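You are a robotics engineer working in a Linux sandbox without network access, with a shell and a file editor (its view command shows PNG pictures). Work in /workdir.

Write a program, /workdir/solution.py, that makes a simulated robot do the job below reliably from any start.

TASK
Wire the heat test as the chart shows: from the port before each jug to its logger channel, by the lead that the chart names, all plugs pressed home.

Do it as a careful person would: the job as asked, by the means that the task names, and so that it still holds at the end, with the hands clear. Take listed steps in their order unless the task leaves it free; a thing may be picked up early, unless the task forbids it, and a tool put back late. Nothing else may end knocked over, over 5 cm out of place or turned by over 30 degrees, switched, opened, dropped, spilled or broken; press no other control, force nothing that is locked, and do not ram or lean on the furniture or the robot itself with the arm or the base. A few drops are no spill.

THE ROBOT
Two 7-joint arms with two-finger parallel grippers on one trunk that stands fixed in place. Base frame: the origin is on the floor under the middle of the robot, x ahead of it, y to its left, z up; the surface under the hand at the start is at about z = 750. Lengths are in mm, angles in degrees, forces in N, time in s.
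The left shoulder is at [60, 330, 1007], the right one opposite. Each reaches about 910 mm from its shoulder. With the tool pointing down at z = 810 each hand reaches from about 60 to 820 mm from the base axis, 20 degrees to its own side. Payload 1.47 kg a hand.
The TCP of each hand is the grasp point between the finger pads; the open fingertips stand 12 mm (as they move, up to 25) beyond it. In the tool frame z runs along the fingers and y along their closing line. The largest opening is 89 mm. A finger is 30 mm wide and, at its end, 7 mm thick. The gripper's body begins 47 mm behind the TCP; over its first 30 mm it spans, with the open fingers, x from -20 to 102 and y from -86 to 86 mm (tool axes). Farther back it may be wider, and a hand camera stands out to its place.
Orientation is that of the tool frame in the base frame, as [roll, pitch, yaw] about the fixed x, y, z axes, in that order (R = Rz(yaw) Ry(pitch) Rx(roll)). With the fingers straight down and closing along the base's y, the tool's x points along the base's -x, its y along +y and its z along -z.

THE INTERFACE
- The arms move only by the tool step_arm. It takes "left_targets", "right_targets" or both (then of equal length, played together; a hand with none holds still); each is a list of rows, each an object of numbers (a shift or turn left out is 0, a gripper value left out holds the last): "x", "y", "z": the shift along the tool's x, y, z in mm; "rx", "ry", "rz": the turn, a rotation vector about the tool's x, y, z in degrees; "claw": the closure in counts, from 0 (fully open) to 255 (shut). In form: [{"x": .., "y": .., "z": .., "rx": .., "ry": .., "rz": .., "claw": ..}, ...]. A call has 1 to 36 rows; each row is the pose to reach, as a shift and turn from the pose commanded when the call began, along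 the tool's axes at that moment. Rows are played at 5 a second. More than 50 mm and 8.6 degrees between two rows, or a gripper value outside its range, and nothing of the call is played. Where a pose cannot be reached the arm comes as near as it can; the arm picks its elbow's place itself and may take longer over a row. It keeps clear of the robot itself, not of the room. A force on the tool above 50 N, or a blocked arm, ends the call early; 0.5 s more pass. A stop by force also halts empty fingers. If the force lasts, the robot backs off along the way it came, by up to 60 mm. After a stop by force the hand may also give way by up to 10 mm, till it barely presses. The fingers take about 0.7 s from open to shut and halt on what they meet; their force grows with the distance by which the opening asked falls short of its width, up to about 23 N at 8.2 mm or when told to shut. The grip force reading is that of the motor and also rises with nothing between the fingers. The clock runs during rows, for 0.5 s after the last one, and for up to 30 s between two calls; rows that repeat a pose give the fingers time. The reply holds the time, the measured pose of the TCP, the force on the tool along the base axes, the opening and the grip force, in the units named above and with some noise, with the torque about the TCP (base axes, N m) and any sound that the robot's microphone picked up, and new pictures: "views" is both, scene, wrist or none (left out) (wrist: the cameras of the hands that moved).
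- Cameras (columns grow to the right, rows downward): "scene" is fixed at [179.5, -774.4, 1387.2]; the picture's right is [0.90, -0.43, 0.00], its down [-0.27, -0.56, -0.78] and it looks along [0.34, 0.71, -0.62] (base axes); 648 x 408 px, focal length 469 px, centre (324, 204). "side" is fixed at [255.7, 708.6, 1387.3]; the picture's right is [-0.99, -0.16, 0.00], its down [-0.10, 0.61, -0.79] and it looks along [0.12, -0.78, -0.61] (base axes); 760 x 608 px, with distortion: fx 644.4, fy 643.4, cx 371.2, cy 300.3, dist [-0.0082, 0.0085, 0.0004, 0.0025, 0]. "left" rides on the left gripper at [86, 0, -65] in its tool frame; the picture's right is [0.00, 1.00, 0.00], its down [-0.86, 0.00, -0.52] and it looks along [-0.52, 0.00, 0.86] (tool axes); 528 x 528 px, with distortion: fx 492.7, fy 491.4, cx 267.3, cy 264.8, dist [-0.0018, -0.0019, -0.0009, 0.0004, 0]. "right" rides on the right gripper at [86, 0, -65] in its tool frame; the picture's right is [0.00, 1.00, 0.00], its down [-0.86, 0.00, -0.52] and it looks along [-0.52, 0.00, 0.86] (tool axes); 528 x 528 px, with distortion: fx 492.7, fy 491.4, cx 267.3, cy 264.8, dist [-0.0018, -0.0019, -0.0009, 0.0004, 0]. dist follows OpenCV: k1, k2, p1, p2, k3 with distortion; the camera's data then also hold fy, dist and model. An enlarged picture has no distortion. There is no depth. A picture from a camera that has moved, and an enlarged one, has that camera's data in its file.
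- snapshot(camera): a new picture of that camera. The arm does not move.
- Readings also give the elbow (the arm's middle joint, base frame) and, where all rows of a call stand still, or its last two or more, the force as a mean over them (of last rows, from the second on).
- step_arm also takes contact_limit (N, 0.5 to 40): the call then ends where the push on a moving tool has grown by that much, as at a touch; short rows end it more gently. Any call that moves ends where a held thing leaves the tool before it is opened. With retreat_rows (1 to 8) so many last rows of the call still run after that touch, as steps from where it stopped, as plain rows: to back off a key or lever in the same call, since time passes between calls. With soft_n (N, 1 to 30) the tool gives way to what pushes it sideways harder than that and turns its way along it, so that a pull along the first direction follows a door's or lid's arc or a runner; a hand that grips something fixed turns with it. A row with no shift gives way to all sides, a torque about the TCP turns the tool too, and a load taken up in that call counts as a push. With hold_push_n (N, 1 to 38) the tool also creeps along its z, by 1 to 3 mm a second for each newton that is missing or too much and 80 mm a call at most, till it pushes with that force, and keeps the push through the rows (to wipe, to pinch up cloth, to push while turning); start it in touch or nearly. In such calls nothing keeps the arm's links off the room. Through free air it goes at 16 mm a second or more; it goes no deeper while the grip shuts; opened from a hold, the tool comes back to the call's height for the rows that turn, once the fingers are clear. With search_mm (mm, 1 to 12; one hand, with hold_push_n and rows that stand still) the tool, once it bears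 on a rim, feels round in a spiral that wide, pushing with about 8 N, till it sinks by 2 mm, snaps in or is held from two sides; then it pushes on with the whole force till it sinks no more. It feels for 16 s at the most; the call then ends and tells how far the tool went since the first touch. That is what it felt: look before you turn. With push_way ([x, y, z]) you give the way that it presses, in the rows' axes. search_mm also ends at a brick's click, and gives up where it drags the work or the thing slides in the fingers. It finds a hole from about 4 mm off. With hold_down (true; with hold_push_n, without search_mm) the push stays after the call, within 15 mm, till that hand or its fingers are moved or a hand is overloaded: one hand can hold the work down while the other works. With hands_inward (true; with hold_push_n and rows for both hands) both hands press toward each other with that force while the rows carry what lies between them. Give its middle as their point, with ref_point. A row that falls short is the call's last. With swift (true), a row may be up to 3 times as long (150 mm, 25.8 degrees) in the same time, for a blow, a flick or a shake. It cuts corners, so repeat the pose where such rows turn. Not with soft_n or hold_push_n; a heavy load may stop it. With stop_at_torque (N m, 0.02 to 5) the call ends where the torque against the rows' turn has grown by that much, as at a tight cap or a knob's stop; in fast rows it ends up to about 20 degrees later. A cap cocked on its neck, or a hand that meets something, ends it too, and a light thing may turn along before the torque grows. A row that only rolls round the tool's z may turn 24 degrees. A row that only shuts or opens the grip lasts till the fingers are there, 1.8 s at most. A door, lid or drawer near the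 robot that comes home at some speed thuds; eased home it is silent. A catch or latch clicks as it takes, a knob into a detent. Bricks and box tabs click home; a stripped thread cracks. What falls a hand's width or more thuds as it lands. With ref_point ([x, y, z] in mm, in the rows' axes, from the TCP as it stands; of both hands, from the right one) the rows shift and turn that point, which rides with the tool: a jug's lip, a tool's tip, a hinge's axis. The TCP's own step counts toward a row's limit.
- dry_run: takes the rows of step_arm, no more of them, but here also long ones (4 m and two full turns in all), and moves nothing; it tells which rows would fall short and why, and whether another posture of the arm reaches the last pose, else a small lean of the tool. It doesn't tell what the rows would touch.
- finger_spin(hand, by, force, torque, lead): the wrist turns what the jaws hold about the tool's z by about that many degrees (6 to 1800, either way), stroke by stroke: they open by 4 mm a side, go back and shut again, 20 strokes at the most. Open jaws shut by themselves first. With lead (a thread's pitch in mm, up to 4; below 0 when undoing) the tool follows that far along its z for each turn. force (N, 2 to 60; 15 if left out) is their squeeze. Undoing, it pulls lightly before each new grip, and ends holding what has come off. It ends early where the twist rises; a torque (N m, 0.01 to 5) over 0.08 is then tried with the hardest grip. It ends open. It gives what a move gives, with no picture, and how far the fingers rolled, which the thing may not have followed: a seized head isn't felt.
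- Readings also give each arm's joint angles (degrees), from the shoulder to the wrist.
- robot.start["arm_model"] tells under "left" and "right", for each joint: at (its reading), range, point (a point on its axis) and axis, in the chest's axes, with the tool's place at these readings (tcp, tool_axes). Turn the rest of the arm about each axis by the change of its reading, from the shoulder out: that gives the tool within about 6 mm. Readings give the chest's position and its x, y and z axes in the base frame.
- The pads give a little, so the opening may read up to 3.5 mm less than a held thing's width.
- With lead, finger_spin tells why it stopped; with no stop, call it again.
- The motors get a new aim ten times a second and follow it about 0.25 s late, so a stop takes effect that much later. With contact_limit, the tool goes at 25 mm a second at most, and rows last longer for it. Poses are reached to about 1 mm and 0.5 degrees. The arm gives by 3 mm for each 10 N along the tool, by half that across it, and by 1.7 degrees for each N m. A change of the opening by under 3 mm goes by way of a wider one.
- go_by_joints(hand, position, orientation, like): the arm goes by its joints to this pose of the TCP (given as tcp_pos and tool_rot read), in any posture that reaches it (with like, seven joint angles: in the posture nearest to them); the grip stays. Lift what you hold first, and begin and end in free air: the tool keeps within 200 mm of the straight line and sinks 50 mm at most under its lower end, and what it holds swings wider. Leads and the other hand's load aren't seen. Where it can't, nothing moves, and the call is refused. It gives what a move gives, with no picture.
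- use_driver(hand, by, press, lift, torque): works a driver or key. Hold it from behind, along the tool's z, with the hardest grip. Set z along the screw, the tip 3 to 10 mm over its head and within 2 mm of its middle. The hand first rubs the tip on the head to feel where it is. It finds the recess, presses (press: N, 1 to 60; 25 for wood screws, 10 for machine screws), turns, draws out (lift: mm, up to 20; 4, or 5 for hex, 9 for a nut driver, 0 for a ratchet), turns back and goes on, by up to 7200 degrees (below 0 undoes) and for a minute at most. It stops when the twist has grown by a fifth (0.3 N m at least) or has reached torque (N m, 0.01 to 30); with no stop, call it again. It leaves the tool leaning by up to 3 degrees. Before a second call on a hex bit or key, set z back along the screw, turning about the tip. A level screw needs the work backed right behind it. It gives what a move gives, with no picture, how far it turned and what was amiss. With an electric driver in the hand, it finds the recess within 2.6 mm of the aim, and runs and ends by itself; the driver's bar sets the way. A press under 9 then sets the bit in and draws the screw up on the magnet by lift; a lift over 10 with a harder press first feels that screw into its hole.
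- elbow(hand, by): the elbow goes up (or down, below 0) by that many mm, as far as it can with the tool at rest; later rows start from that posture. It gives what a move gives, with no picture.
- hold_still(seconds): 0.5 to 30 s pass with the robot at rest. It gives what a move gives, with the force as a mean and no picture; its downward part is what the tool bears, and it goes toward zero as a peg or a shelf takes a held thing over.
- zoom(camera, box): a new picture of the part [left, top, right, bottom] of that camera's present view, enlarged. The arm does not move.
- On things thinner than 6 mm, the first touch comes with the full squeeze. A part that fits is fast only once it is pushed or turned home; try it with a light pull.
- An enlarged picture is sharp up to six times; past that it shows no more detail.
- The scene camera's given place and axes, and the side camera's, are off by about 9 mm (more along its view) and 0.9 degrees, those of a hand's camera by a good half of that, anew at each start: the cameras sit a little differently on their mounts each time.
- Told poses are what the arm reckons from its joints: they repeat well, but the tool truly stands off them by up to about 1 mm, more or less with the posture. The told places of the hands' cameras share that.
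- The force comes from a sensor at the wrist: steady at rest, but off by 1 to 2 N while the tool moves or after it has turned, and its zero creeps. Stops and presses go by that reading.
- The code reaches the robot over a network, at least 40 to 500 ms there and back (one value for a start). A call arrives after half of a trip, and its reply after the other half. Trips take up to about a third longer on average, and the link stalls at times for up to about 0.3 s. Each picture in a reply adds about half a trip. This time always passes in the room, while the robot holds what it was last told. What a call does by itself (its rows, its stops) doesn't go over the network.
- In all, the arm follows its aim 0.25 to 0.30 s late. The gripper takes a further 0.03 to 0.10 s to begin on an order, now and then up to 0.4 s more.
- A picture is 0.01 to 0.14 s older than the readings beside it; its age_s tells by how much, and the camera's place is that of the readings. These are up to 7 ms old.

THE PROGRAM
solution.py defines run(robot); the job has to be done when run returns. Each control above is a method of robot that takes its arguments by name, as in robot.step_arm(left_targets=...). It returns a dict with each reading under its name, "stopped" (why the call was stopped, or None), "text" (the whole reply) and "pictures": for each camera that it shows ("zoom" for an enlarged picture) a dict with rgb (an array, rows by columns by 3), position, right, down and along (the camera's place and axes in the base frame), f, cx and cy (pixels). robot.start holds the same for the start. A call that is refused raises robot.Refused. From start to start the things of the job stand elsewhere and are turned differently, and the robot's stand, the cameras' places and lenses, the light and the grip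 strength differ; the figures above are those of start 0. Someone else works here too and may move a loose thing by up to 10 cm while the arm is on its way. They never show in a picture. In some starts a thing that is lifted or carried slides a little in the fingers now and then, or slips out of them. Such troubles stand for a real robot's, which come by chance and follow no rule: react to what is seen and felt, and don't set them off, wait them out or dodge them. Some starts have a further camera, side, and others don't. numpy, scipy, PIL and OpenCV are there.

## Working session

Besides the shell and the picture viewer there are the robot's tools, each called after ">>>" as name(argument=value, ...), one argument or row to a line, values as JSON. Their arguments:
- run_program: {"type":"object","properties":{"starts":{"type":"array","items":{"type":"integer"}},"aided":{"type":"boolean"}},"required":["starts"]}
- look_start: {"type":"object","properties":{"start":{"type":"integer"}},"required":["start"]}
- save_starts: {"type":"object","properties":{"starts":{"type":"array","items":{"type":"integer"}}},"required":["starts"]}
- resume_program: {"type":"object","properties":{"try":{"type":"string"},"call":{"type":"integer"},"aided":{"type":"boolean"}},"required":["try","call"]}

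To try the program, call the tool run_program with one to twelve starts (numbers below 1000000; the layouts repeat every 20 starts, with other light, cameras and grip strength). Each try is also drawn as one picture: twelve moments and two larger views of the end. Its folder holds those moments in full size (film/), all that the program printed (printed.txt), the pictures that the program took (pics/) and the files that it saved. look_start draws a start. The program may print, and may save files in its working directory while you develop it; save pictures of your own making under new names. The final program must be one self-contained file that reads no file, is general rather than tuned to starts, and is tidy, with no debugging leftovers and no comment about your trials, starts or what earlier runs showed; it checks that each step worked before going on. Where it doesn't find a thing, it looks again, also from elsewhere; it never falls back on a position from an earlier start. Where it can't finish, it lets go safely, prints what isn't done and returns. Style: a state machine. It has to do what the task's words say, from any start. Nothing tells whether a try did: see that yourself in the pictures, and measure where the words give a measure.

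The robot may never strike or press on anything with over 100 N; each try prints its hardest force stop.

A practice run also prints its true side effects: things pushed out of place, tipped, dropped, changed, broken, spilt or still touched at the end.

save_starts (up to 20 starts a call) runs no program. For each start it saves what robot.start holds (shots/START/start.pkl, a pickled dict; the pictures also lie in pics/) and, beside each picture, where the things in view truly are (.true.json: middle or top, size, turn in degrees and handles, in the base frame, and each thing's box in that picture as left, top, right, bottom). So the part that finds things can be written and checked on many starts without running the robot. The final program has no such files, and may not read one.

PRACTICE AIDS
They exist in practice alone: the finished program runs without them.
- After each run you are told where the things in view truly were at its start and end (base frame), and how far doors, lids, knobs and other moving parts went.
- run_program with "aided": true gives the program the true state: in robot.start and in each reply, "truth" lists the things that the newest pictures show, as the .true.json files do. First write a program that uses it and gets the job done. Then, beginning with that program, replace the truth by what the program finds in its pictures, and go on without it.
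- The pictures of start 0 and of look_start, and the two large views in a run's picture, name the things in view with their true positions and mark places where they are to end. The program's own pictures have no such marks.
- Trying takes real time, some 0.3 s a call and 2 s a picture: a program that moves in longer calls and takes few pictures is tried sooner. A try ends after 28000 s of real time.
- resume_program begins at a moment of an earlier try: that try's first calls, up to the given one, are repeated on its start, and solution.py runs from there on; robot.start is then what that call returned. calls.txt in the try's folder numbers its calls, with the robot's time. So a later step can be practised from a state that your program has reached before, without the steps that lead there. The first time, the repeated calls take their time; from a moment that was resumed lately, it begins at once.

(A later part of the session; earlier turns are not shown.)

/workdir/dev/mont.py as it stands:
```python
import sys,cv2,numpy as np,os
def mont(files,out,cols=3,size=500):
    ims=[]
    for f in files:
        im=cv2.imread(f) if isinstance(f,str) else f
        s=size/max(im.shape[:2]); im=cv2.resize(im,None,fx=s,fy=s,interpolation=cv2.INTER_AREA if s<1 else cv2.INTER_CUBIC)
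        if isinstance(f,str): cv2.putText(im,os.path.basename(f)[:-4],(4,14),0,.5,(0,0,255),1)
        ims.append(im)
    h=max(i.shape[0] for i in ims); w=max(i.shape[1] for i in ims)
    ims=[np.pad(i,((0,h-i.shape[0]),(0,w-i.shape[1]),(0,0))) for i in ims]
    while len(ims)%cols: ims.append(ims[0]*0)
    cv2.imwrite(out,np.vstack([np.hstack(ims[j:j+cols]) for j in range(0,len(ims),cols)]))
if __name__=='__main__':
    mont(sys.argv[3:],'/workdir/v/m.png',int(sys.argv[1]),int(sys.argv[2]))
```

```bash
cd /workdir && cat parts/10_geometry.py parts/20_board.py parts/30_plugs.py
```

```text
"""Wire the heat test as its chart shows.

The hand cameras find the board (which also calibrates them), read the chart and find the plugs.
A lying plug is taken with the hand leaning 45 degrees toward its cable; leaning 45 degrees the
other way, the same grip holds it upright over its socket, where it is pressed in till it snaps.
Lengths are in mm, angles in degrees, forces in N.
"""
import itertools
from collections import Counter
from dataclasses import dataclass, replace

import cv2
import numpy as np
from scipy import ndimage
from scipy.optimize import least_squares
from scipy.spatial.transform import Rotation

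X, Y, Z = np.eye(3)
SIDE = {"left": 1, "right": -1}
OTHER = {"left": "right", "right": "left"}
TABLE_Z = 750.0
TOOL_DOWN = np.diag([-1.0, 1.0, -1.0])

# The board's frame has its origin on the table under the middle of the row of channels.
CHANNELS = np.array([[0.0, 75.0 - 30.0 * i, 55.0] for i in range(6)])
PORTS = np.array([[-28.0, y, 39.0] for y in (275.0, 165.0, -165.0, -275.0)])
SOCKETS = np.vstack([CHANNELS, PORTS])
SOCKET_RADIUS = 3.6


# ---------------------------------------------------------------- geometry and cameras

def unit(v):
    v = np.asarray(v, float)
    return v / np.linalg.norm(v, axis=-1, keepdims=True)


def turn(axis, degrees):
    return Rotation.from_rotvec(np.asarray(axis) * degrees, degrees=True).as_matrix()


def turn_between(a, b):
    """Rotation vector that takes orientation a to b, in a's axes."""
    return Rotation.from_matrix(a.T @ b).as_rotvec(degrees=True)


def angle_between(a, b):
    return float(np.degrees(np.arccos(np.clip(unit(a) @ unit(b), -1, 1))))


def sample(image, uv):
    """Interpolated values of an image at pixel places of any shape."""
    flat = np.asarray(uv, np.float32).reshape(-1, 2)
    padded = np.pad(flat, ((0, 1024 - len(flat) % 1024), (0, 0))).reshape(-1, 1024, 2)
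    values = cv2.remap(image, padded, None, cv2.INTER_LINEAR, borderMode=cv2.BORDER_REPLICATE)
    return values.reshape(-1, *image.shape[2:])[:len(flat)].reshape(*uv.shape[:-1], *image.shape[2:])


@dataclass
class Pose:
    place: np.ndarray
    axes: np.ndarray

    def shifted(self, by):
        return Pose(self.place + by, self.axes)

    def to_base(self, points):
        return np.asarray(points) @ self.axes.T + self.place

    def from_base(self, points):
        return (np.asarray(points) - self.place) @ self.axes

    def steps_to(self, goal, mm, degrees):
        shift, spin = goal.place - self.place, turn_between(self.axes, goal.axes)
        count = max(1, int(np.ceil(max(np.linalg.norm(shift) / mm, np.linalg.norm(spin) / degrees))))
        return [Pose(self.place + shift * k / count, self.axes @ turn(spin, k / count))
                for k in range(1, count + 1)]

    def row_to(self, goal):
        values = np.r_[self.from_base(goal.place), turn_between(self.axes, goal.axes)]
        return dict(zip(("x", "y", "z", "rx", "ry", "rz"), values.tolist()))

    def near(self, other, mm, degrees):
        return (np.linalg.norm(self.place - other.place) < mm
                and np.linalg.norm(turn_between(self.axes, other.axes)) < degrees)


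def told_camera(picture):
    axes = np.c_[picture["right"], picture["down"], picture["along"]]
    return Pose(np.array(picture["position"], float), Rotation.from_matrix(axes).as_matrix())


class View:
    """A hand camera's picture, with the tool's pose and the fingers' opening at that time."""

    def __init__(self, picture, hand, tool, opening):
        self.rgb = self.raw = np.ascontiguousarray(picture["rgb"], np.float32)
        self.hand, self.tool, self.opening = hand, tool, opening
        self.told = told_camera(picture)
        self.focal = np.array([picture["f"], picture.get("fy", picture["f"])], float)
        self.centre = np.array([picture["cx"], picture["cy"]], float) - 0.5
        self.distortion = np.array(picture.get("dist", np.zeros(5)), float)
        self.place, self.axes = self.told.place, self.told.axes

    def remount(self, mount):
        """Allow for the camera's shift and turn from its told place."""
        self.place = self.told.place + self.told.axes @ mount[:3]
        self.axes = self.told.axes @ turn(mount[3:], 1)

    def balance(self, gains):
        """Take out the camera's colour cast; overexposed values stay at the top."""
        channels = [np.interp(values, [0, 225 / max(gain, 1), 255], [0, 225 * min(gain, 1), 255])
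                    for values, gain in zip(cv2.split(self.raw), gains)]
        self.rgb = np.dstack(channels).astype(np.float32)

    def project(self, points):
        local = (np.asarray(points) - self.place) @ self.axes
        flat = np.clip(local[..., :2] / np.maximum(local[..., 2:], 1.0), -2, 2)
        x, y = flat[..., 0], flat[..., 1]
        k1, k2, p1, p2, k3 = self.distortion
        r2 = x * x + y * y
        gain = 1 + r2 * (k1 + r2 * (k2 + r2 * k3)) + 2 * (p1 * y + p2 * x)
        return np.stack([x * gain + p2 * r2, y * gain + p1 * r2], -1) * self.focal + self.centre

    def rays(self, uv):
        flat = (np.asarray(uv, float) - self.centre) / self.focal
        ideal = cv2.undistortPoints(flat.reshape(-1, 1, 2), np.eye(3), self.distortion)[:, 0]
        return unit(np.c_[ideal, np.ones(len(ideal))] @ self.axes.T).reshape(*flat.shape[:-1], 3)

    def inside(self, uv, margin=2):
        size = np.array(self.rgb.shape[1::-1])
        return ((uv >= margin) & (uv <= size - 1 - margin)).all(-1)

    def shows(self, points):
        """Whether all these points are in the picture and clear of the corners that open fingers hide."""
        uv = self.project(points)
        across, down = ((uv - self.centre) / self.focal).T
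        return bool((self.inside(uv) & ((abs(across) < 0.34) | (down < 0.2))).all())

    def colours(self, points):
        """The colours seen toward these points, and which of the points are in the picture."""
        uv = self.project(points)
        return sample(self.rgb, uv), self.inside(uv)


def level_grid(xs, ys, z):
    gx, gy = np.meshgrid(xs, ys, indexing="ij")
    return np.dstack([gx, gy, np.full(gx.shape, float(z))])


# ---------------------------------------------------------------- the board

@dataclass
class Board:
    origin: np.ndarray
    yaw: float

    def to_base(self, points):
        return np.asarray(points, float) @ turn(Z, self.yaw).T + self.origin

    def from_base(self, points):
        return (np.asarray(points, float) - self.origin) @ turn(Z, self.yaw)


def ring_score(image, per_mm):
    """How well the edges round each pixel of a plan view make a socket's rim, up to 1."""
    smooth = cv2.GaussianBlur(image, (0, 0), 0.35 * per_mm)
    gx, gy = (cv2.Sobel(smooth, cv2.CV_32F, *way) * per_mm / 8 for way in ((1, 0), (0, 1)))
    strength = (gx * gx + gy * gy).sum(2) + 30
    reach = np.arange(-5 * per_mm, 5 * per_mm + 1) / per_mm
    spot = reach[None, :] + 1j * reach[:, None]
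    ring = np.exp(-0.5 * ((abs(spot) - SOCKET_RADIUS) / 0.5) ** 2)
    kernel = ring / ring.sum() * np.exp(2j * np.angle(spot))
    return (cv2.filter2D((gx * gx - gy * gy).sum(2) / strength, -1, kernel.real)
            + cv2.filter2D((2 * gx * gy).sum(2) / strength, -1, kernel.imag))


def find_board(views):
    """The board's rough place from the pattern of its ten sockets, or None."""
    xs, ys = np.arange(300.0, 780.0), np.arange(-650.0, 650.0)
    rims = {}
    for height in np.unique(SOCKETS[:, 2]):
        best = np.zeros((len(xs), len(ys)), np.float32)
        for view in views:
            plan, seen = view.colours(level_grid(xs, ys, TABLE_Z + height))
            best = np.maximum(best, ring_score(plan, 1) * seen)
        best = cv2.dilate(np.clip((best - 0.5) / 0.35, 0, 1), np.ones((11, 11)))
        rims[height] = cv2.GaussianBlur(best, (0, 0), 3)
    top, board = 4.0, None
    for yaw in np.arange(-24.0, 24.1, 1.0):
        total = 0
        for x, y, height in SOCKETS @ turn(Z, yaw).T:
            shift = np.array([[1, 0, -y], [0, 1, -x]])
            total = total + cv2.warpAffine(rims[round(height)], shift, (len(ys), len(xs)))
        _, score, _, (j, i) = cv2.minMaxLoc(total)
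        if score > top:
            top, board = score, Board(np.array([xs[i], ys[j], TABLE_Z]), yaw)
    return board


def find_socket(view, place, reach):
    """The pixel of the socket within reach of this place, or None."""
    per_mm = 4
    span = np.arange(-(reach + 5) * per_mm, (reach + 5) * per_mm + 1) / per_mm
    grid = level_grid(place[0] + span, place[1] + span, place[2])
    plan, seen = view.colours(grid)
    whole = ndimage.minimum_filter(seen, 10 * per_mm + 1, mode="constant")
    score = ring_score(plan, per_mm) * whole
    _, top, _, (j, i) = cv2.minMaxLoc(score)
    if top < 0.7:
        return None
    near = np.s_[i - 5:i + 6, j - 5:j + 6]
    weight = np.maximum(score[near] - 0.95 * top, 0)
    return view.project(np.tensordot(weight, grid[near], 2) / weight.sum())


def socket_offset(view, place):
    """How far from this place, across the line of sight, the view shows the socket; zero if it doesn't."""
    uv = find_socket(view, place, 5)
    if uv is None:
        return np.zeros(3)
    ray = view.rays(uv)
    return view.place + ray * ((place - view.place) @ ray) - place


# A fingertip's outline at this opening, in the tool's plane x = 15: its edges' ends as (y from the pad, z).
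SURVEY_OPENING = 45.0
FINGER_EDGES = np.array([[(3.0, 21.8), (6.7, 21.8)], [(7.5, 21.0), (7.5, 7.0)],
                         [(8.3, 5.0), (10.0, 5.0)], [(10.8, 4.0), (10.8, -6.0)]])


def finger_points(view, side, places):
    y, z = np.moveaxis(places, -1, 0)
    return view.tool.to_base(np.stack([np.full_like(y, 15.0), side * (view.opening / 2 + y), z], -1))


def find_finger(view, side, reach):
    """The pixel of the first point of a fingertip's outline, within reach of where it should be, or None."""
    span = np.linspace(-reach, reach, 61)
    shifts = np.stack(np.meshgrid(span, span), -1).reshape(-1, 1, 1, 2)
    places = np.linspace(FINGER_EDGES[:, 0], FINGER_EDGES[:, 1], 6) + shifts
    outward = unit(FINGER_EDGES[:, 1] - FINGER_EDGES[:, 0]) @ [[0, 0.45], [-0.45, 0]]
    inner, outer = (view.colours(finger_points(view, side, places + way))[0].max(-1) for way in (-outward, outward))
    scores = np.sqrt(np.maximum((outer - inner) / (outer + inner + 20), 0).mean(1)).mean(1)
    if scores.max() < 0.3:
        return None
    return view.project(finger_points(view, side, places[scores.argmax(), 0, 0]))


def calibrate(views, board):
    """Fit the board's place and both cameras' mounts to the sockets and fingertips seen.

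    Returns the board and the mounts, or None if too little was seen where it fits.
    """
    def unpack(p):
        mounts = {"left": p[4:10], "right": p[10:16]}
        for view in views:
            view.remount(mounts[view.hand])
        return Board(p[:3], p[3]), mounts

    def misses(p):
        places = unpack(p)[0].to_base(SOCKETS)
        sightings = [(view, places[k], uv) for view, k, uv in sockets] + fingers
        return np.reshape([(view.project(place) - uv) / view.focal * np.linalg.norm(place - view.place)
                           for view, place, uv in sightings], (-1, 2))

    start = fit = np.r_[board.origin, board.yaw, np.zeros(12)]
    spread = np.r_[50, 50, 1, 10, np.tile([4, 4, 6, 0.5, 0.5, 0.5], 2)]
    for reach in (14, 6, 3):
        places = unpack(fit)[0].to_base(SOCKETS)
        sockets = [(view, k, uv) for view in views for k, place in enumerate(places)
                   if (uv := find_socket(view, place, reach)) is not None]
        fingers = [(view, finger_points(view, side, FINGER_EDGES[0, 0]), uv) for view in views for side in (1, -1)
                   if abs(view.opening - SURVEY_OPENING) < 3 and (uv := find_finger(view, side, reach)) is not None]
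        fit = least_squares(lambda p: np.r_[misses(p).ravel(), 0.6 * (p - start) / spread],
                            fit, loss="soft_l1", f_scale=0.7).x
    fitting = np.split(np.linalg.norm(misses(fit), axis=1) < 1.5, [len(sockets)])
    for sightings, fits, needed in zip((sockets, fingers), fitting, (12, 4)):
        hands = [view.hand for view, _, _ in itertools.compress(sightings, fits)]
        if min(map(hands.count, SIDE)) < needed:
            return None
    return unpack(fit)


PLATE_TINT = np.array([0.88, 1.0, 1.15])


def colour_gains(views, hand, board):
    """The gains with which the board's plate has its usual blue-grey in this hand's views."""
    ys = np.r_[100:140:4, 192:250:4]
    plate = board.to_base(level_grid(np.arange(-50.0, 20.0, 4.0), SIDE[hand] * ys, 9))
    samples = [view.colours(plate) for view in views if view.hand == hand]
    colours = np.vstack([rgb[seen & (rgb.max(2) < 248) & (rgb.min(2) > 40)] for rgb, seen in samples] + [PLATE_TINT])
    return PLATE_TINT / np.median(colours / colours[:, 1:2], 0)


# ---------------------------------------------------------------- colours and plugs

# Hue and its tolerance; white has no hue.
LEAD_HUES = {"yellow": (51, 15), "orange": (22, 11), "purple": (278, 30), "white": None}
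BODY_RADIUS, BODY_LENGTH, PIN_RADIUS, PIN_LENGTH = 7.5, 30.0, 3.0, 30.0


@dataclass
class Plug:
    colour: str
    shoulder: np.ndarray  # where the pin leaves the body
    way: np.ndarray       # toward the pin's tip
    score: float = 0.0

    def at(self, along):
        return self.shoulder + np.multiply.outer(along, self.way)

    def reversed(self):
        return replace(self, shoulder=self.at(-BODY_LENGTH), way=-self.way)

    def out_of(self, tool):
        """This plug, given in the tool's frame, in the base frame."""
        return replace(self, shoulder=tool.to_base(self.shoulder), way=tool.axes @ self.way)

    def within(self, tool):
        return replace(self, shoulder=tool.from_base(self.shoulder), way=self.way @ tool.axes)


def ramp(value, low, high):
    return np.clip((value - low) / (high - low), 0, 1)


def likeness(rgb, colour, palest=0.05):
    """How much each pixel looks like a lead of this colour, 0 to 1. A hue counts from saturation palest on."""
    hsv = cv2.cvtColor(np.asarray(rgb, np.float32).reshape(-1, 1, 3), cv2.COLOR_RGB2HSV)
    hue, saturation, value = np.moveaxis(hsv.reshape(rgb.shape), -1, 0)
    if LEAD_HUES[colour] is None:
        return ramp(saturation, 0.32, 0.17) * ramp(value, 60, 190)
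    middle, tolerance = LEAD_HUES[colour]
    hue = hue - 42 * np.maximum(0.7 - saturation, 0)  # glare pales a colour and raises its hue
    off = abs((hue - middle + 180) % 360 - 180) / tolerance
    return ramp(off, 1.3, 0.8) * ramp(saturation, palest, palest + 0.2) * ramp(value, 20, 60)


def outline_frames(view, shoulders, ways):
    """Per plug pose: its axis, the way across it in the picture, and the way toward the camera."""
    across = np.cross(ways, view.place - shoulders)
    across /= np.linalg.norm(across, axis=1, keepdims=True) + 1e-9
    return np.stack([ways, across, np.cross(across, ways)], 1)


def side_edge(first, last, offset):
    return [(along, offset, 0, 0, 1, 0) for along in np.linspace(first, last, 6)]


def end_edge(along):
    return [(along, BODY_RADIUS * np.sin(a), BODY_RADIUS * np.cos(a), 1, 0, 0) for a in np.linspace(-0.9, 0.9, 6)]


def tip_edge():
    return [(PIN_LENGTH + PIN_RADIUS * (np.cos(a) - 1), PIN_RADIUS * np.sin(a), 0, np.cos(a), np.sin(a), 0)
            for a in np.linspace(-0.7, 0.7, 6)]


# The parts of a plug's outline, as points and normals in the outline frame, and their weights.
OUTLINE_POINTS = np.vstack([side_edge(-27, -3, BODY_RADIUS), side_edge(-27, -3, -BODY_RADIUS),
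                            side_edge(4, 26, PIN_RADIUS), side_edge(4, 26, -PIN_RADIUS),
                            end_edge(0), end_edge(-BODY_LENGTH), tip_edge()])
OUTLINE_WEIGHTS = np.array([0.18, 0.18, 0.11, 0.11, 0.16, 0.16, 0.1])
PINLESS_WEIGHTS = np.array([0.25, 0.25, 0, 0, 0.2, 0.3, 0])
BODY_POINTS = np.array([(a, b, 5.0) for a in (-26, -19, -11, -4) for b in (-5.5, -2.0, 2.0, 5.5)])
SLEEVE_POINTS = np.array([(-34.5, 0, 3.5), (-36.5, 0, 3.0)])
CABLE_POINTS = np.array([(a, b, 1.5) for a, sway in ((-45, 3), (-65, 12)) for b in np.linspace(-sway, sway, 9)])


def surface_match(view, colour, shoulders, ways, tail=True):
    """Per plug pose, 0 to 1: has the body the lead's colour, with dark sleeve and cable as its tail?"""
    frames = outline_frames(view, shoulders, ways)
    body, seen = view.colours(shoulders[:, None] + BODY_POINTS @ frames)
    match = (likeness(body, colour) * seen).mean(1)
    if not tail:
        return match
    sleeve, _ = view.colours(shoulders[:, None] + SLEEVE_POINTS @ frames)
    cable, _ = view.colours(shoulders[:, None] + CABLE_POINTS @ frames)
    darkness = ramp(sleeve.max(2).mean(1) / (body.max(2).mean(1) + 1), 0.9, 0.5)
    cable = ramp(likeness(cable, colour).reshape(len(ways), 2, -1).max(2), 0, 0.6)
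    return match * (0.3 + 0.7 * darkness) * (0.4 + 0.6 * cable[:, 0]) * (0.6 + 0.4 * cable[:, 1])


def outline_match(view, shoulders, ways, slack, pin=True):
    """Per plug pose, 0 to 1: does the picture change across its outline, within slack mm?"""
    frames = outline_frames(view, shoulders, ways)
    slack = max(slack, 0.8 * np.linalg.norm(shoulders[0] - view.place) / view.focal[0])
    points, normals = OUTLINE_POINTS[:, :3], OUTLINE_POINTS[:, 3:]
    inner, _ = view.colours(shoulders[:, None] + (points - slack * normals) @ frames)
    outer, seen = view.colours(shoulders[:, None] + (points + slack * normals) @ frames)
    change = np.linalg.norm(np.sqrt(outer) - np.sqrt(inner), axis=2) * seen
    parts = (change / (change + 2.0)).reshape(len(ways), len(OUTLINE_WEIGHTS), -1).mean(2)
    return np.exp(np.log(parts + 0.1) @ (OUTLINE_WEIGHTS if pin else PINLESS_WEIGHTS)) - 0.1


def fit_plug(views, plug, shifts, turns, pivot=-15.0, stiffness=0.004, tail=True, pin=True):
    """The plug's pose that matches the views best.

    The rows of shifts (mm) and turns (rotation vectors, about the axis point at pivot) are the
    ways in which it may differ from the pose given, each as long as the difference to expect.
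    tail and pin tell whether these parts are in sight.
    """
    shifts, turns = np.reshape(shifts, (-1, 3)), np.reshape(turns, (-1, 3))
    random = np.random.default_rng(0)
    count = len(shifts) + len(turns)
    best = np.zeros((1, count))
    for spread, slack in zip(np.geomspace(1.0, 0.02, 9), np.geomspace(2.0, 0.3, 9)):
        tries = np.vstack([best, random.choice(best, 500) + spread * random.normal(size=(500, count))])
        ways = turn(tries[:, len(shifts):] @ turns, 1) @ plug.way
        shoulders = plug.at(pivot) + tries[:, :len(shifts)] @ shifts - pivot * ways
        scores = np.mean([0.5 * surface_match(view, plug.colour, shoulders, ways, tail)
                          + outline_match(view, shoulders, ways, slack, pin) for view in views], 0)
        order = np.argsort(stiffness * (tries ** 2).sum(1) - scores)[:20]
        best = tries[order]
    return Plug(plug.colour, shoulders[order[0]], ways[order[0]], scores[order[0]])


def colours_on(view, plug, points):
    """The colours seen at these points of the plug's outline frame."""
    return view.colours(plug.shoulder + points @ outline_frames(view, plug.shoulder[None], plug.way[None])[0])[0]


def colour_of(view, plug, palest=0.22):
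    """The lead whose colour the plug's body has in a near view; white if it has no strong hue."""
    body = colours_on(view, plug, BODY_POINTS)
    return max(LEAD_HUES, key=lambda colour: likeness(body, colour, palest).mean() if LEAD_HUES[colour] else 0.4)


def tail_contrast(views, plug):
    """How much brighter the cable is than the sleeve. A pin that is taken for them shows no such step."""
    points = level_grid(-BODY_LENGTH - np.array([5, 6.5, 8, 12.5, 14, 15.5]), np.linspace(-1.5, 1.5, 5), 2.5)
    sleeve, cable = np.transpose([colours_on(view, plug, points).max(2).reshape(2, -1).mean(1) for view in views])
    return np.log((cable + 20) / (sleeve + 20)).sum()


def find_plugs(view, colour, spots, tilt):
    """Plugs of this colour seen on a level grid of spots, which may be tilted by about so much."""
    headings = turn(np.arange(0, 360, 10.0)[:, None] * Z, 1) @ X
    plan, seen = view.colours(spots)
    middles = spots[cv2.blur(likeness(plan, colour) * seen, (5, 5)) > 0.5]
    if len(middles) == 0:
        return []
    sleeves, _ = view.colours(middles[:, None] - 20.5 * headings + 3 * Z)
    rows, columns = np.nonzero(sleeves.max(2) < 0.82 * view.colours(middles)[0].max(1)[:, None])
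    if len(rows) == 0:
        return []
    ways = headings[columns]
    shoulders = middles[rows] + ways * BODY_LENGTH / 2
    surface = surface_match(view, colour, shoulders, ways)
    keep = np.argsort(-surface)[:6000]
    scores = surface[keep] * outline_match(view, shoulders[keep], ways[keep], 2.0)
    guesses = [Plug(colour, shoulders[k], ways[k], score) for k, score in zip(keep, scores) if score > 0.15]
    return [fit_plug([view], guess, np.diag([2.5, 2.5, 0.3 * tilt]), [6 * Z, tilt * np.cross(Z, guess.way)])
            for guess in distinct(guesses, 0.0)[:6] if view.shows(guess.at([-46, -10, 30]))]


def distinct(plugs, along):
    """The best of each bunch of plugs whose axis points at along lie together."""
    kept = []
    for plug in sorted(plugs, key=lambda p: -p.score):
        if all(np.linalg.norm(plug.at(along) - other.at(along)) > 12 for other in kept):
            kept.append(plug)
    return kept
```

```bash
cd /workdir && cat parts/40_chart.py parts/50_rig.py; cat dev/tap.py dev/t.sh dev/show.py dev/ed.py; ls runs | tail -20
```

```text
# ---------------------------------------------------------------- the chart

CHART_LEAN = 30.0
RULE_HEIGHTS = 277.0 - 44.7 * np.arange(4)  # of the ruled line over each row
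RULE_END, JUG_COLUMN, LEAD_COLUMN, CHANNEL_COLUMN = 197.0, -176.0, -28.0, 152.0


@dataclass
class Chart:
    board: Board
    ahead: float
    yaw: float
    right: float = 0.0

    def picture(self, view, across, heights):
        """The chart's face, upright, at these places to the right of its middle and over the table."""
        across, heights = np.meshgrid(across + self.right, heights)
        face = np.dstack([(heights - 176) * np.tan(np.radians(CHART_LEAN)), -across, heights])
        return view.colours(self.board.to_base(face @ turn(Z, self.yaw).T + self.ahead * X))[0]


def find_chart(view, board):
    """The chart behind the board, from its ruled lines, or None."""
    across = np.arange(-420.0, 480.0, 3.0)
    window = np.arange(-150.0, RULE_END + 45, 3.0)
    pattern = np.sign(RULE_END - window) / len(window)
    heights = np.add.outer(RULE_HEIGHTS, (-3.5, 0, 3.5)).ravel()
    top, chart = 0.35, None
    for ahead, yaw in itertools.product(np.arange(240.0, 460.0, 3.0), np.arange(-24.0, 24.1, 1.0)):
        grey = Chart(board, ahead, yaw).picture(view, across, heights).mean(2)
        ruled = ramp(np.minimum(grey[::3], grey[2::3]) / (grey[1::3] + 1), 1.01, 1.06).mean(0)
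        scores = np.correlate(2 * ruled - 1, pattern)
        if scores.max() > top:
            top, chart = scores.max(), Chart(board, ahead, yaw, across[scores.argmax()] - window[0])
    return chart


def glyph(picture):
    """The shape of the largest dark mark in a picture, as a vector whose products are correlations."""
    grey = picture.mean(2)
    ink = ramp(grey, np.percentile(grey, 75) + 1, np.percentile(grey, 3))
    marks, count = ndimage.label(ink > 0.5)
    largest = np.argmax(ndimage.sum_labels(ink, marks, range(1, count + 1)))
    shape = cv2.resize(ink[ndimage.find_objects(marks)[largest]], (12, 20), interpolation=cv2.INTER_AREA)
    return unit(shape.ravel() - shape.mean() + 1e-9)


def channel_labels(views, board):
    """For each view that shows them all, the glyphs printed before the six channels."""
    grids = [board.to_base(level_grid(x - np.arange(10, 43, 0.5), y - np.arange(-13, 13, 0.5), z))
             for x, y, z in CHANNELS]
    return [[glyph(view.colours(grid)[0]) for grid in grids] for view in views
            if view.inside(view.project(grids)).all()]


def port_colours(views, board):
    """The colour of each port, which is that of its jug, or None if one isn't seen."""
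    ring = turn(np.arange(0, 360, 20.0)[:, None] * Z, 1) @ (9 * X)
    seen = [[view.colours(port + ring)[0] for view in views if find_socket(view, port, 3) is not None]
            for port in board.to_base(PORTS)]
    return np.array([np.median(np.vstack(colours), 0) for colours in seen]) if all(seen) else None


def tint(rgb):
    """Colours in terms that depend little on the light."""
    logs = np.log(rgb + 25)
    return logs - 0.6 * logs.mean(-1, keepdims=True)


def best_match(matches, needed):
    """For each row another column, so that they match best; None if that is poor or not clear."""
    rows, columns = np.shape(matches)
    ranked = sorted((np.array(matches)[range(rows), choice].mean(), choice)
                    for choice in itertools.permutations(range(columns), rows))
    return ranked[-1][1] if ranked[-1][0] > max(needed, ranked[-2][0] + 0.03) else None


def read_chart(view, board, labels, ports):
    """For each lead's colour its port and channel as indices of SOCKETS, or None if in doubt."""
    chart = find_chart(view, board)
    if chart is None:
        return None
    jugs, leads, channels = [], [], []
    for middle in RULE_HEIGHTS - 22.5:
        cell = chart.picture(view, CHANNEL_COLUMN + np.arange(-30, 30, 0.5), middle - np.arange(-19, 19, 0.5))
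        channels.append((np.array(labels) @ glyph(cell)).max(0))
        jug, lead = (np.median(chart.picture(view, column + np.arange(-9, 10), middle + np.arange(-3, 4)), (0, 1))
                     * 215 / np.median(cell + 1, (0, 1)) for column in (JUG_COLUMN, LEAD_COLUMN))
        jugs.append(1 - np.linalg.norm(tint(ports) - tint(jug), axis=1))
        leads.append([likeness(lead, colour) for colour in LEAD_HUES])
    columns = [best_match(leads, 0.8), best_match(jugs, 0.55), best_match(channels, 0.88)]
    if None in columns:
        return None
    return {list(LEAD_HUES)[lead]: (len(CHANNELS) + jug, channel) for lead, jug, channel in zip(*columns)}


# ---------------------------------------------------------------- moving and looking

CAMERA_IN_TOOL = np.array([86.0, 0.0, -65.0])
CAMERA_LEAN = 31.2
WORK_POSTURE = np.array([-45.0, -30.0, 75.0, 120.0, 10.0, 70.0, 115.0])
REST_POSTURE = np.array([-45.0, 0.0, 0.0, 100.0, -10.0, 70.0, 80.0])


def camera_pose(target, distance, heading, slant):
    """The tool's pose whose camera looks at target along heading, slant degrees off straight down."""
    axes = turn(Z, heading) @ turn(Y, CAMERA_LEAN - slant) @ TOOL_DOWN
    along = turn(Z, heading) @ turn(Y, -slant) @ -Z
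    return Pose(np.asarray(target) - distance * along - axes @ CAMERA_IN_TOOL, axes)


def closure(opening):
    """The gripper's counts for an opening."""
    return int(round(np.interp(opening, [0, 16.1, 32.9, 54.1, 88.8], [255, 210, 160, 100, 0])))


class ArmModel:
    """An arm's kinematics, to choose postures with room in all joints."""

    def __init__(self, start, hand):
        model, chest = start["arm_model"][hand], np.array(start["chest position"])
        self.side = SIDE[hand]
        self.zero, self.limits = np.array(model["at"]), np.array(model["range"])
        self.points, self.axes = np.array(model["point"]) + chest, unit(model["axis"])
        self.tool = Pose(np.array(model["tcp"]) + chest,
                         Rotation.from_matrix(np.array(model["tool_axes"]).T).as_matrix())

    def forward(self, joints):
        """For rows of joint angles: tool places, tool axes, and the joints' points and axes."""
        spin, shift = np.tile(np.eye(3), (len(joints), 1, 1)), np.zeros((len(joints), 3))
        points, axes = [], []
        for point, axis, angles in zip(self.points, self.axes, (joints - self.zero).T):
            points.append(spin @ point + shift)
            axes.append(spin @ axis)
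            spin = spin @ turn(angles[:, None] * axis, 1)
            shift = points[-1] - spin @ point
        return spin @ self.tool.place + shift, spin @ self.tool.axes, np.stack(points, 1), np.stack(axes, 1)

    def solve(self, pose, joints, rounds=40, margin=10):
        """Bring rows of joint angles to a pose; also tells which of them got there."""
        for _ in range(rounds):
            place, axes, points, hinges = self.forward(joints)
            error = np.c_[(pose.place - place) / 300,
                          Rotation.from_matrix(pose.axes @ axes.transpose(0, 2, 1)).as_rotvec()]
            effect = np.concatenate([np.cross(hinges, place[:, None] - points) / 300, hinges], 2)
            normal = effect.transpose(0, 2, 1) @ effect + 1e-3 * np.eye(6)
            step = (effect @ np.linalg.solve(normal, error[..., None]))[..., 0]
            step /= np.maximum(1, abs(step).max(1) / 0.4)[:, None]
            joints = np.clip(joints + np.degrees(step), self.limits[:, 0] + margin, self.limits[:, 1] - margin)
        return joints, np.linalg.norm(error, axis=1) < 0.01

    def posture(self, pose, like=WORK_POSTURE):
        """Joint angles near like for a pose, elbow up and on its own side, or None."""
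        seeds = like + np.random.default_rng(0).normal(0, 35, (60, 7))
        joints, reached = self.solve(pose, seeds)
        elbows = self.forward(joints)[2][:, 3]
        joints = joints[reached & (elbows[:, 2] > 1050) & (elbows[:, 1] * self.side > 50)]
        if len(joints) == 0:
            return None
        room = np.minimum(joints - self.limits[:, 0], self.limits[:, 1] - joints)
        strain = ((joints - like) ** 2 + 10 * np.maximum(40 - room, 0) ** 2).sum(1)
        return joints[strain.argmin()]


class Rig:
    """The robot's calls in terms of base-frame poses; keeps the newest readings and sounds."""

    def __init__(self, robot):
        self.robot, self.reading = robot, robot.start
        self.mounts = {hand: np.zeros(6) for hand in SIDE}
        self.gains = {hand: np.ones(3) for hand in SIDE}
        self.arms = {hand: ArmModel(robot.start, hand) for hand in SIDE}
        self.sounds = Counter()
        self.shut = dict.fromkeys(SIDE, False)  # whether the fingers were last told to shut
        self.space = None                       # what a swing has to clear, once that is known
        self.tool_in_camera = {}
        for hand in SIDE:
            camera, tool = told_camera(robot.start["pictures"][hand]), self.pose(hand)
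            self.tool_in_camera[hand] = Pose(camera.from_base(tool.place), camera.axes.T @ tool.axes)

    def view(self, hand, picture):
        camera, tool = told_camera(picture), self.tool_in_camera[hand]
        tool = Pose(camera.to_base(tool.place), camera.axes @ tool.axes)
        view = View(picture, hand, tool, self.width(hand))
        self.correct(view)
        return view

    def correct(self, view):
        view.remount(self.mounts[view.hand])
        view.balance(self.gains[view.hand])

    def start_view(self, hand):
        return self.view(hand, self.robot.start["pictures"][hand])

    def act(self, control, **arguments):
        """Call one of the robot's controls that move; tells whether it ran to its end."""
        try:
            self.reading = control(**arguments)
        except self.robot.Refused:
            return False
        for line in self.reading["text"].splitlines():
            if line.startswith("heard:"):
                self.sounds.update(word.strip() for word in line[6:].split(","))
        return not self.reading["stopped"]

    def pose(self, hand):
        axes = Rotation.from_euler("xyz", self.reading[f"{hand}_tool_rot"], degrees=True).as_matrix()
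        return Pose(np.array(self.reading[f"{hand}_tcp_pos"], float), axes)

    def force(self, hand):
        return np.array(self.reading[f"{hand}_contact_force"], float)

    def width(self, hand):
        return self.reading[f"{hand}_width"]

    def play(self, hand, rows, **options):
        if "claw" in rows[0]:
            self.shut[hand] = rows[0]["claw"] == closure(0)
        return self.act(self.robot.step_arm, **{f"{hand}_targets": rows}, **options)

    def move(self, hand, *goals, step=40.0, opening=None, settle=0, **options):
        """Go along straight lines through these poses; tells whether the last was reached."""
        path = [self.pose(hand)]
        for goal in goals:
            path += path[-1].steps_to(goal, step, 7.5)
        path = path[1:] + path[-1:] * settle
        for first in range(0, len(path), 22):
            here = self.pose(hand)
            if not here.near(path[first], 49, 8.5):
                return False
            rows = [here.row_to(pose) for pose in path[first:first + 22]]
            if opening is not None:
                rows[0]["claw"] = closure(opening)
            if not self.play(hand, rows, **options):
                return False
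        return self.pose(hand).near(goals[-1], 6, 3)

    def can_move(self, hand, *goals):
        path = [self.pose(hand)]
        for goal in goals:
            path += path[-1].steps_to(goal, 100, 15)
        try:
            reply = self.robot.dry_run(**{f"{hand}_targets": [path[0].row_to(pose) for pose in path[1:]]})
        except self.robot.Refused:
            return False
        return "every row is in reach" in reply["text"]

    def swing(self, hand, goal, like=WORK_POSTURE):
        """Go to a pose by the joints, into a roomy posture near like; higher up if the jugs are in the way."""
        arm, joints = self.arms[hand], np.array([self.reading[f"{hand}_joint angles"]])
        for lift in (0, 80, 160):
            start, end = self.pose(hand).shifted(lift * Z), goal.shifted(lift * Z)
            posture = arm.posture(end, like)
            if posture is None:
                continue
            sweep = map(Pose, *arm.forward(np.linspace(arm.solve(start, joints, margin=0)[0][0], posture, 12))[:2])
            if self.space and any(self.space.room(pose, OPEN) < 10 for pose in (goal, *sweep)):
                continue
            if lift:
                self.move(hand, start)
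            angles = Rotation.from_matrix(end.axes).as_euler("xyz", degrees=True)
            arrived = self.act(self.robot.go_by_joints, hand=hand, position=end.place.tolist(),
                               orientation=angles.tolist(), like=posture.tolist()) and self.pose(hand).near(end, 6, 3)
            return arrived and (not lift or self.move(hand, goal))
        return False

    def travel(self, hand, goal, **options):
        """Go to a pose through free air: in a straight line if the joints allow, else by the joints."""
        return (self.can_move(hand, goal) or self.swing(hand, goal)) and self.move(hand, goal, **options)

    def nudge(self, hand, shift):
        """Shift the commanded pose, keeping any push that it exerts; gives the force at rest after it."""
        rows = [dict(zip("xyz", (part * shift @ self.pose(hand).axes).tolist())) for part in (0.5, 1, 1, 1)]
        self.play(hand, rows)
        return self.force(hand)

    def grip(self, hand, opening):
        self.play(hand, [{"claw": closure(opening)}])

    def look(self, hand):
        return self.view(hand, self.robot.snapshot(camera=hand)["pictures"][hand])

    def zoom(self, hand):
        """The middle third of this hand's view, enlarged."""
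        height, width = self.robot.start["pictures"][hand]["rgb"].shape[:2]
        box = [width // 3, height // 3, 2 * width // 3, 2 * height // 3]
        return self.view(hand, self.robot.zoom(camera=hand, box=box)["pictures"]["zoom"])




# ---- development tap: logs every call and keeps the pictures
import pickle as _pickle, time as _time, traceback as _tb
class Tap:
    def __init__(s,robot):
        s._r=robot; s.start=robot.start; s.Refused=robot.Refused; s.log=[]; s.n=0; s.tag=None; s.f=open('trace.txt','w'); s.last=robot.start; s.truth=None; s.job=None
    def __getattr__(s,name):
        fn=getattr(s._r,name)
        def call(**kw):
            s.n+=1
            h=kw.get('hand') or kw.get('camera') or ('left' if 'left_targets' in kw else 'right')
            try: r=fn(**kw)
            except s.Refused as e:
                print(s.n,name,h,'REFUSED',e,file=s.f,flush=True); raise
            opt={k:(len(v) if 'targets' in k else v) for k,v in kw.items() if k not in('hand','camera','position','orientation','like','push_way')}
            if 'left_tcp_pos' in r:
                s.last=r
                print(s.n,name,h,opt,'t',r['time'],r[h+'_tcp_pos'],r[h+'_tool_rot'],'F',r[h+'_contact_force'],'w',r[h+'_width'],'q',[round(a) for a in r[h+'_joint angles']],'e',r[h+'_ft_torque'],[t[:200] for t in r['text'].split('chest axes')[1].split('\n')[1:]] or '',file=s.f,flush=True)
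            else: print(s.n,name,h,opt,r['text'][:200].replace('\n',' '),'pic',len(s.log),file=s.f,flush=True)
            if r.get('pictures'):
                s.truth=r.get('truth')
                pics={k:{**p,'rgb':cv2.imencode('.png',np.ascontiguousarray(p['rgb']))[1]} for k,p in r['pictures'].items()}
                j=s.job; pl=lambda p:p and (p.colour,p.shoulder,p.way,p.score)
                s.log.append(dict(tag=s.tag,n=s.n,hand=h,pictures=pics,truth=r.get('truth'),reading={k:v for k,v in s.last.items() if k not in('pictures','text')},colour=j.colour,socket=j.socket,plug=pl(j.plug),held=pl(j.held),seated=set(j.seated)))
            return r
        return call
def run(robot):
    global fit_plug
    tap=Tap(robot)
    if OLD: tap.start=OLD['start']
    job=tap.job=Job(tap)
    if OLD:
        job.rig.reading=robot.hold_still(seconds=.5); job.board=Board(*OLD['board']); job.rig.mounts=OLD['mounts']; job.rig.gains=OLD.get('gains') or job.rig.gains
        job.wiring={'yellow':(6,1),'white':(7,4),'orange':(8,0),'purple':(9,3)}; job.lanes=dict(yellow=-230,white=-185,orange=-140,purple=-95)
    np.set_printoptions(precision=1,suppress=True,linewidth=170)
    def true(p):
        T=[(p.at(-5)-t['centre'],t['tilt']) for t in tap.truth or [] if t['name']==p.colour+' plug']
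        return 'err %s tilt %s'%min(T,key=lambda t:np.linalg.norm(t[0])) if T else ''
    fp=fit_plug
    def fit_plug(views,plug,*a,**k):
        p=fp(views,plug,*a,**k)
        if tap.tag not in('read','find') or p.score>.7: print('     fit',p.colour,job.board.from_base(p.shoulder),'head',round(np.degrees(np.arctan2(p.way[1],p.way[0]))),'tilt',round(angle_between(p.way,-Z),1),'s',round(p.score,2),'moved',p.shoulder-plug.shoulder,true(p),file=tap.f)
        return p
    seq=[]; prouds=[]
    def wrap(name):
        fn=getattr(job,name)
        def state(*a):
            tap.tag=name; seq.append(name if name!='find' else '\n'+job.colour); print('==',name,job.colour,job.hand,job.socket,job.grasp if name=='aim' and job.grasp!=Grasp() else '',file=tap.f,flush=True)
            r=fn(*a)
            if name=='align': print('     mouth',job.board.from_base(job.mouth)-SOCKETS[job.socket],'held',job.held.at(-25.),round(np.degrees(np.arctan2(job.held.way[2],job.held.way[0])),1),file=tap.f)
            if name=='verify': prouds.append('%.1f/%.2f'%(job.plug.shoulder[2]-job.mouths[job.socket][2],job.plug.score))
            after(job,tap,name)
            return r
        setattr(job,name,state)
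    names=list(Job.__dict__)
    for n in names[names.index('survey'):names.index('finish')+1]: wrap(n)
    try: main(job,tap)
    except Exception: print(_tb.format_exc())
    finally:
        print(' '.join(seq).replace('close_in plan aim pinch lift carry align enter press release verify withdraw choose','OK').replace('OK \n','OK; '),'| t',tap.last['time'],'calls',tap.n,'pics',len(tap.log),dict(job.rig.sounds),*prouds)
        _pickle.dump((tap.log,dict(board=job.board and (job.board.origin,job.board.yaw),mounts=job.rig.mounts,gains=job.rig.gains,start=tap.start)),open('log.pkl','wb'))
def after(job,tap,name): pass
OLD=None
def main(job,tap): job.run()
def go_on(state):
    while state: state=state()
def done(job,*sockets):
    for k in sockets: job.filled[k]='left' if k in(0,3,6,7) else 'right'; job.seated.add(k); job.mouths[k]=job.board.to_base(SOCKETS[k])
def plugs(job,tap,c): return [t['centre'] for t in tap.truth if t['name']==c+' plug']
#!/bin/bash
dev/tr.sh runs/$1 400 | sed -E "s/ q \[[^]]*\]//; s/'contact_limit': /c/; s/stopped in row [0-9]+ \((left|right) hand\): //" | cut -c1-${2:-150}
exec(open('/workdir/dev/lib.py').read())
# show.py cols size run:idx,idx run:idx ...
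ims=[]
for a in sys.argv[3:]:
    d,I=a.split(':'); log,ex=loadrun('runs/'+d)
    for i in I.split(','):
        E=[(int(i),log[int(i)])] if i.lstrip('-').isdigit() else [(k,e) for k,e in enumerate(log) if e['tag']==i]
        for k,e in E:
            im=list(e['pictures'].values())[0]['rgb'][:,:,::-1].astype(np.uint8).copy(); cv2.putText(im,f"{d[4:]} {k} {e['tag']} {e.get('colour')}",(4,18),0,.6,(0,0,255),2); ims.append(im)
mont(ims,'v/m.png',int(sys.argv[1]),int(sys.argv[2]))
def edit(p,*pairs):
    s=open(p).read()
    for a,b in pairs:
        if isinstance(a,tuple):
            i=s.index(a[0]); j=s.index(a[1],i); s=s[:i]+b+s[j:]
        else:
            assert s.count(a)==1,(s.count(a),a); s=s.replace(a,b)
    open(p,'w').write(s)
020_start28
020_start31
020_start32
020_start34
020_start35
020_start39
021_start27
021_start32
021_start43
023_start41
023_start45
023_start47
023_start48
023_start49
023_start52
023_start55
023_start56
023_start57
023_start58
024_start48
```

View /workdir/start0/pics/000_side.png

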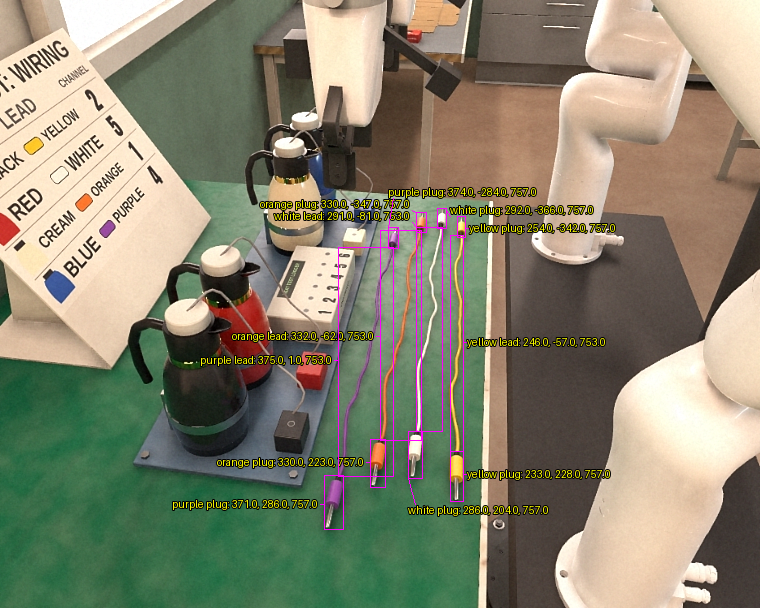

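```bash
cd /workdir && ls runs/023_start48 runs/023_start48/film; for d in runs/023_*; do echo == $d; cat $d/printed.txt | cut -c1-700; done; cat dev/trapped.py; cat dev/lib.py
```

```text
runs/023_start48:
calls.txt
film
film.png
log.pkl
pics
printed.txt
solution.py
trace.txt

runs/023_start48/film:
00_0s.png
01_38s.png
02_84s.png
03_113s.png
04_160s.png
05_239s.png
06_341s.png
07_472s.png
08_644s.png
09_761s.png
10_893s.png
11_1017s.png
== runs/023_start41
survey survey read choose 
purple OK; purple close_in plan aim pinch lift lay_down choose 
purple close_in plan aim pinch lift lay_down choose 
purple OK; orange OK; orange OK; white close_in plan aim pinch lift lay_down choose 
white OK; white OK; yellow OK; yellow close_in plan aim pinch lift carry align enter align enter align enter back_off lay_down choose 
yellow OK inspect finish | t 1084.0 calls 565 pics 88 {'rip': 3, 'snap': 8} -0.9/1.05 -0.1/1.10 -1.0/1.11 0.4/1.01 0.1/0.88 -1.0/0.91 0.3/1.18 0.1/1.14
== runs/023_start45
survey read choose 
purple OK; purple OK; orange OK; orange OK; yellow OK; yellow OK; white OK; white close_in plan aim pinch lift carry align enter press release verify regrip release verify regrip press release verify withdraw choose inspect finish | t 735.8 calls 413 pics 62 {'rip': 4, 'snap': 8} 0.2/1.14 0.4/1.12 0.2/1.19 0.5/1.14 1.1/1.16 0.6/1.13 -0.1/0.99 4.4/1.01 4.4/0.98 0.7/0.96
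== runs/023_start47
survey read choose 
purple close_in plan aim pinch drag back_off choose 
purple OK; purple close_in plan aim pinch lift lay_down choose 
purple close_in plan aim pinch lift lay_down choose 
purple OK; orange OK; orange close_in plan aim pinch lift lay_down choose 
orange OK; yellow OK; yellow OK; white OK; white OK inspect finish | t 890.3 calls 475 pics 72 {'rip': 4, 'snap': 8} -1.2/1.11 -0.3/1.10 -0.2/1.19 -0.9/1.13 0.8/0.98 -0.6/1.13 0.5/0.74 -0.1/1.00
== runs/023_start48
Not done: the white lead is not home in channel 5.
survey read choose 
purple OK; purple OK; orange OK; orange OK; white OK; white close_in plan aim pinch lift carry align enter press release verify regrip press release verify regrip press release verify regrip press release verify regrip press release verify regrip press release verify regrip press release verify regrip press release verify regrip press release verify withdraw choose 
yellow OK; yellow OK inspect finish | t 1017.2 calls 578 pics 68 {'rip': 3, 'snap': 8} 0.6/1.14 -0.4/1.24 -0.3/1.24 -0.4/1.23 -0.4/0.91 3.4/0.96 2.9/1.00 3.6/0.95 3.4/0.93 3.4/0.95 2.9/0.92 2.6/0.96 2.9/0.88 3.2/0.89 0.4/1.24 0.0/1.18
== runs/023_start49
survey read choose 
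purple close_in plan aim pinch lift lay_down choose 
purple OK; purple OK; orange OK; orange OK; white OK; white OK; yellow OK; yellow OK inspect finish | t 839.0 calls 410 pics 63 {'rip': 3, 'snap': 8} 0.1/1.11 0.2/1.14 -0.4/1.16 -0.4/1.16 -0.4/0.94 0.6/0.81 0.6/1.21 0.4/1.11
== runs/023_start52
survey survey read choose 
orange OK; orange OK; purple close_in plan aim pinch lift lay_down choose 
purple OK; purple OK; white OK; white OK; yellow OK; yellow OK inspect finish | t 824.0 calls 447 pics 73 {'rip': 3, 'snap': 8} -0.1/1.21 -0.4/1.19 -0.4/1.12 -0.6/1.07 -0.4/0.74 0.9/0.89 0.4/1.19 0.4/1.13
== runs/023_start55
survey read choose 
orange OK; orange OK; purple OK; purple OK; white OK; white OK; yellow OK; yellow OK inspect finish | t 626.8 calls 386 pics 60 {'rip': 3, 'snap': 8} 0.1/1.14 -0.9/1.13 -0.1/1.07 -0.3/1.15 0.2/0.80 0.1/0.88 0.7/1.20 0.6/1.10
== runs/023_start56
survey read choose 
purple OK; purple OK; orange OK; orange OK; white OK; white OK; yellow OK; yellow OK inspect finish | t 688.1 calls 390 pics 60 {'rip': 3, 'snap': 8} -0.7/1.03 0.2/1.13 -0.6/1.10 0.5/1.13 0.4/0.66 0.6/0.94 -0.5/1.13 1.1/1.08
== runs/023_start57
survey survey read choose 
purple OK; purple OK; orange OK; orange OK; white OK; white OK; yellow OK; yellow OK inspect finish | t 755.3 calls 430 pics 70 {'rip': 4, 'snap': 8} -0.8/1.08 -0.4/1.21 -0.0/1.15 -0.5/1.20 -0.2/0.87 -0.6/0.96 0.2/1.22 0.0/0.86
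== runs/023_start58
survey read choose 
purple close_in plan aim pinch lift lay_down choose 
purple OK; purple OK; orange OK; orange OK; white OK; white close_in plan aim pinch drag back_off choose 
white close_in plan aim pinch lift lay_down choose 
white OK; yellow OK; yellow OK inspect finish | t 864.5 calls 472 pics 74 {'rip': 3, 'snap': 8} -0.9/0.91 -0.9/0.97 -0.1/1.16 0.0/1.20 -0.6/0.80 0.2/0.85 -0.2/1.19 0.3/1.13
exec(open('/workdir/dev/lib.py').read())
ims=[];n=0
for d in sorted(sum((glob.glob('runs/'+a+'*') for a in sys.argv[1:]),[])):
    if d.endswith('020_start32') or not os.path.exists(d+'/trace.txt'): continue
    t=open(d+'/trace.txt').read(); n+=1
    c=Counter(re.findall(r'== regrip (\w+) \w+ (\d+)',t))
    if not c: continue
    print(d,dict(c)); log,ex=loadrun(d)
    for col,s in c:
        e=[e for e in log if e['tag']=='verify' and e['socket']==int(s)][0]
        im=e['view'].rgb[:,:,::-1].astype(np.uint8).copy(); cv2.putText(im,f"{d[5:]} {col}",(4,28),0,1,(0,0,255),2); ims.append(im)
print(n); mont(ims,'v/m.png',4,400)
import glob,pickle,time,sys,json,re,os
exec(''.join(open(f).read() for f in sorted(glob.glob('/workdir/parts/*.py'))))
sys.path.insert(0,'/workdir/dev')
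from mont import mont
np.set_printoptions(precision=1,suppress=True,linewidth=170)
def loadrun(d):
    log,extra=pickle.load(open(d+'/log.pkl','rb'))
    st=extra.get('start') or pickle.load(open('/workdir/shots/%s/start.pkl'%re.search(r'start(\d+)',d)[1],'rb'))
    class R: start=st
    rig=Rig(R); rig.mounts=extra.get('mounts') or rig.mounts
    extra['views0']=[rig.view(h,st['pictures'][h]) for h in SIDE if 'rgb' in st['pictures'][h]]; extra['rig']=rig
    for e in log:
        for k,p in e['pictures'].items():
            p['rgb']=cv2.imdecode(p['rgb'],1)
            h=k if k in SIDE else e['hand']
            if h not in SIDE: continue
            rig.reading=e['reading']; e['view']=rig.view(h,p)
    S=[e['view'] for e in log if e['tag']=='survey' and 'view' in e]
    if extra.get('gains') or S and extra.get('board'):
        rig.gains=extra['gains']=extra.get('gains') or {h:colour_gains(S,h,Board(*extra['board'])) for h in SIDE}
        for e in log:
            if 'view' in e: rig.correct(e['view'])
    return log,extra
def draw(view,plugs,im=None,scale=1):
    if im is None: im=cv2.resize(view.rgb[:,:,::-1].astype(np.uint8),None,fx=scale,fy=scale,interpolation=cv2.INTER_CUBIC)
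    for p in plugs:
        uv=view.project(p.shoulder+OUTLINE_POINTS[:,:3]@outline_frames(view,p.shoulder[None],p.way[None])[0])
        for u in (uv+.5)*scale-.5: cv2.circle(im,(int(u[0]*16),int(u[1]*16)),16,(255,255,0),-1,cv2.LINE_AA,4)
    return im
```

```bash
cd /workdir && python3 dev/show.py 4 480 023_start48:inspect 023_start45:inspect 023_start55:inspect 023_start56:inspect
```

```text
(no output)
```

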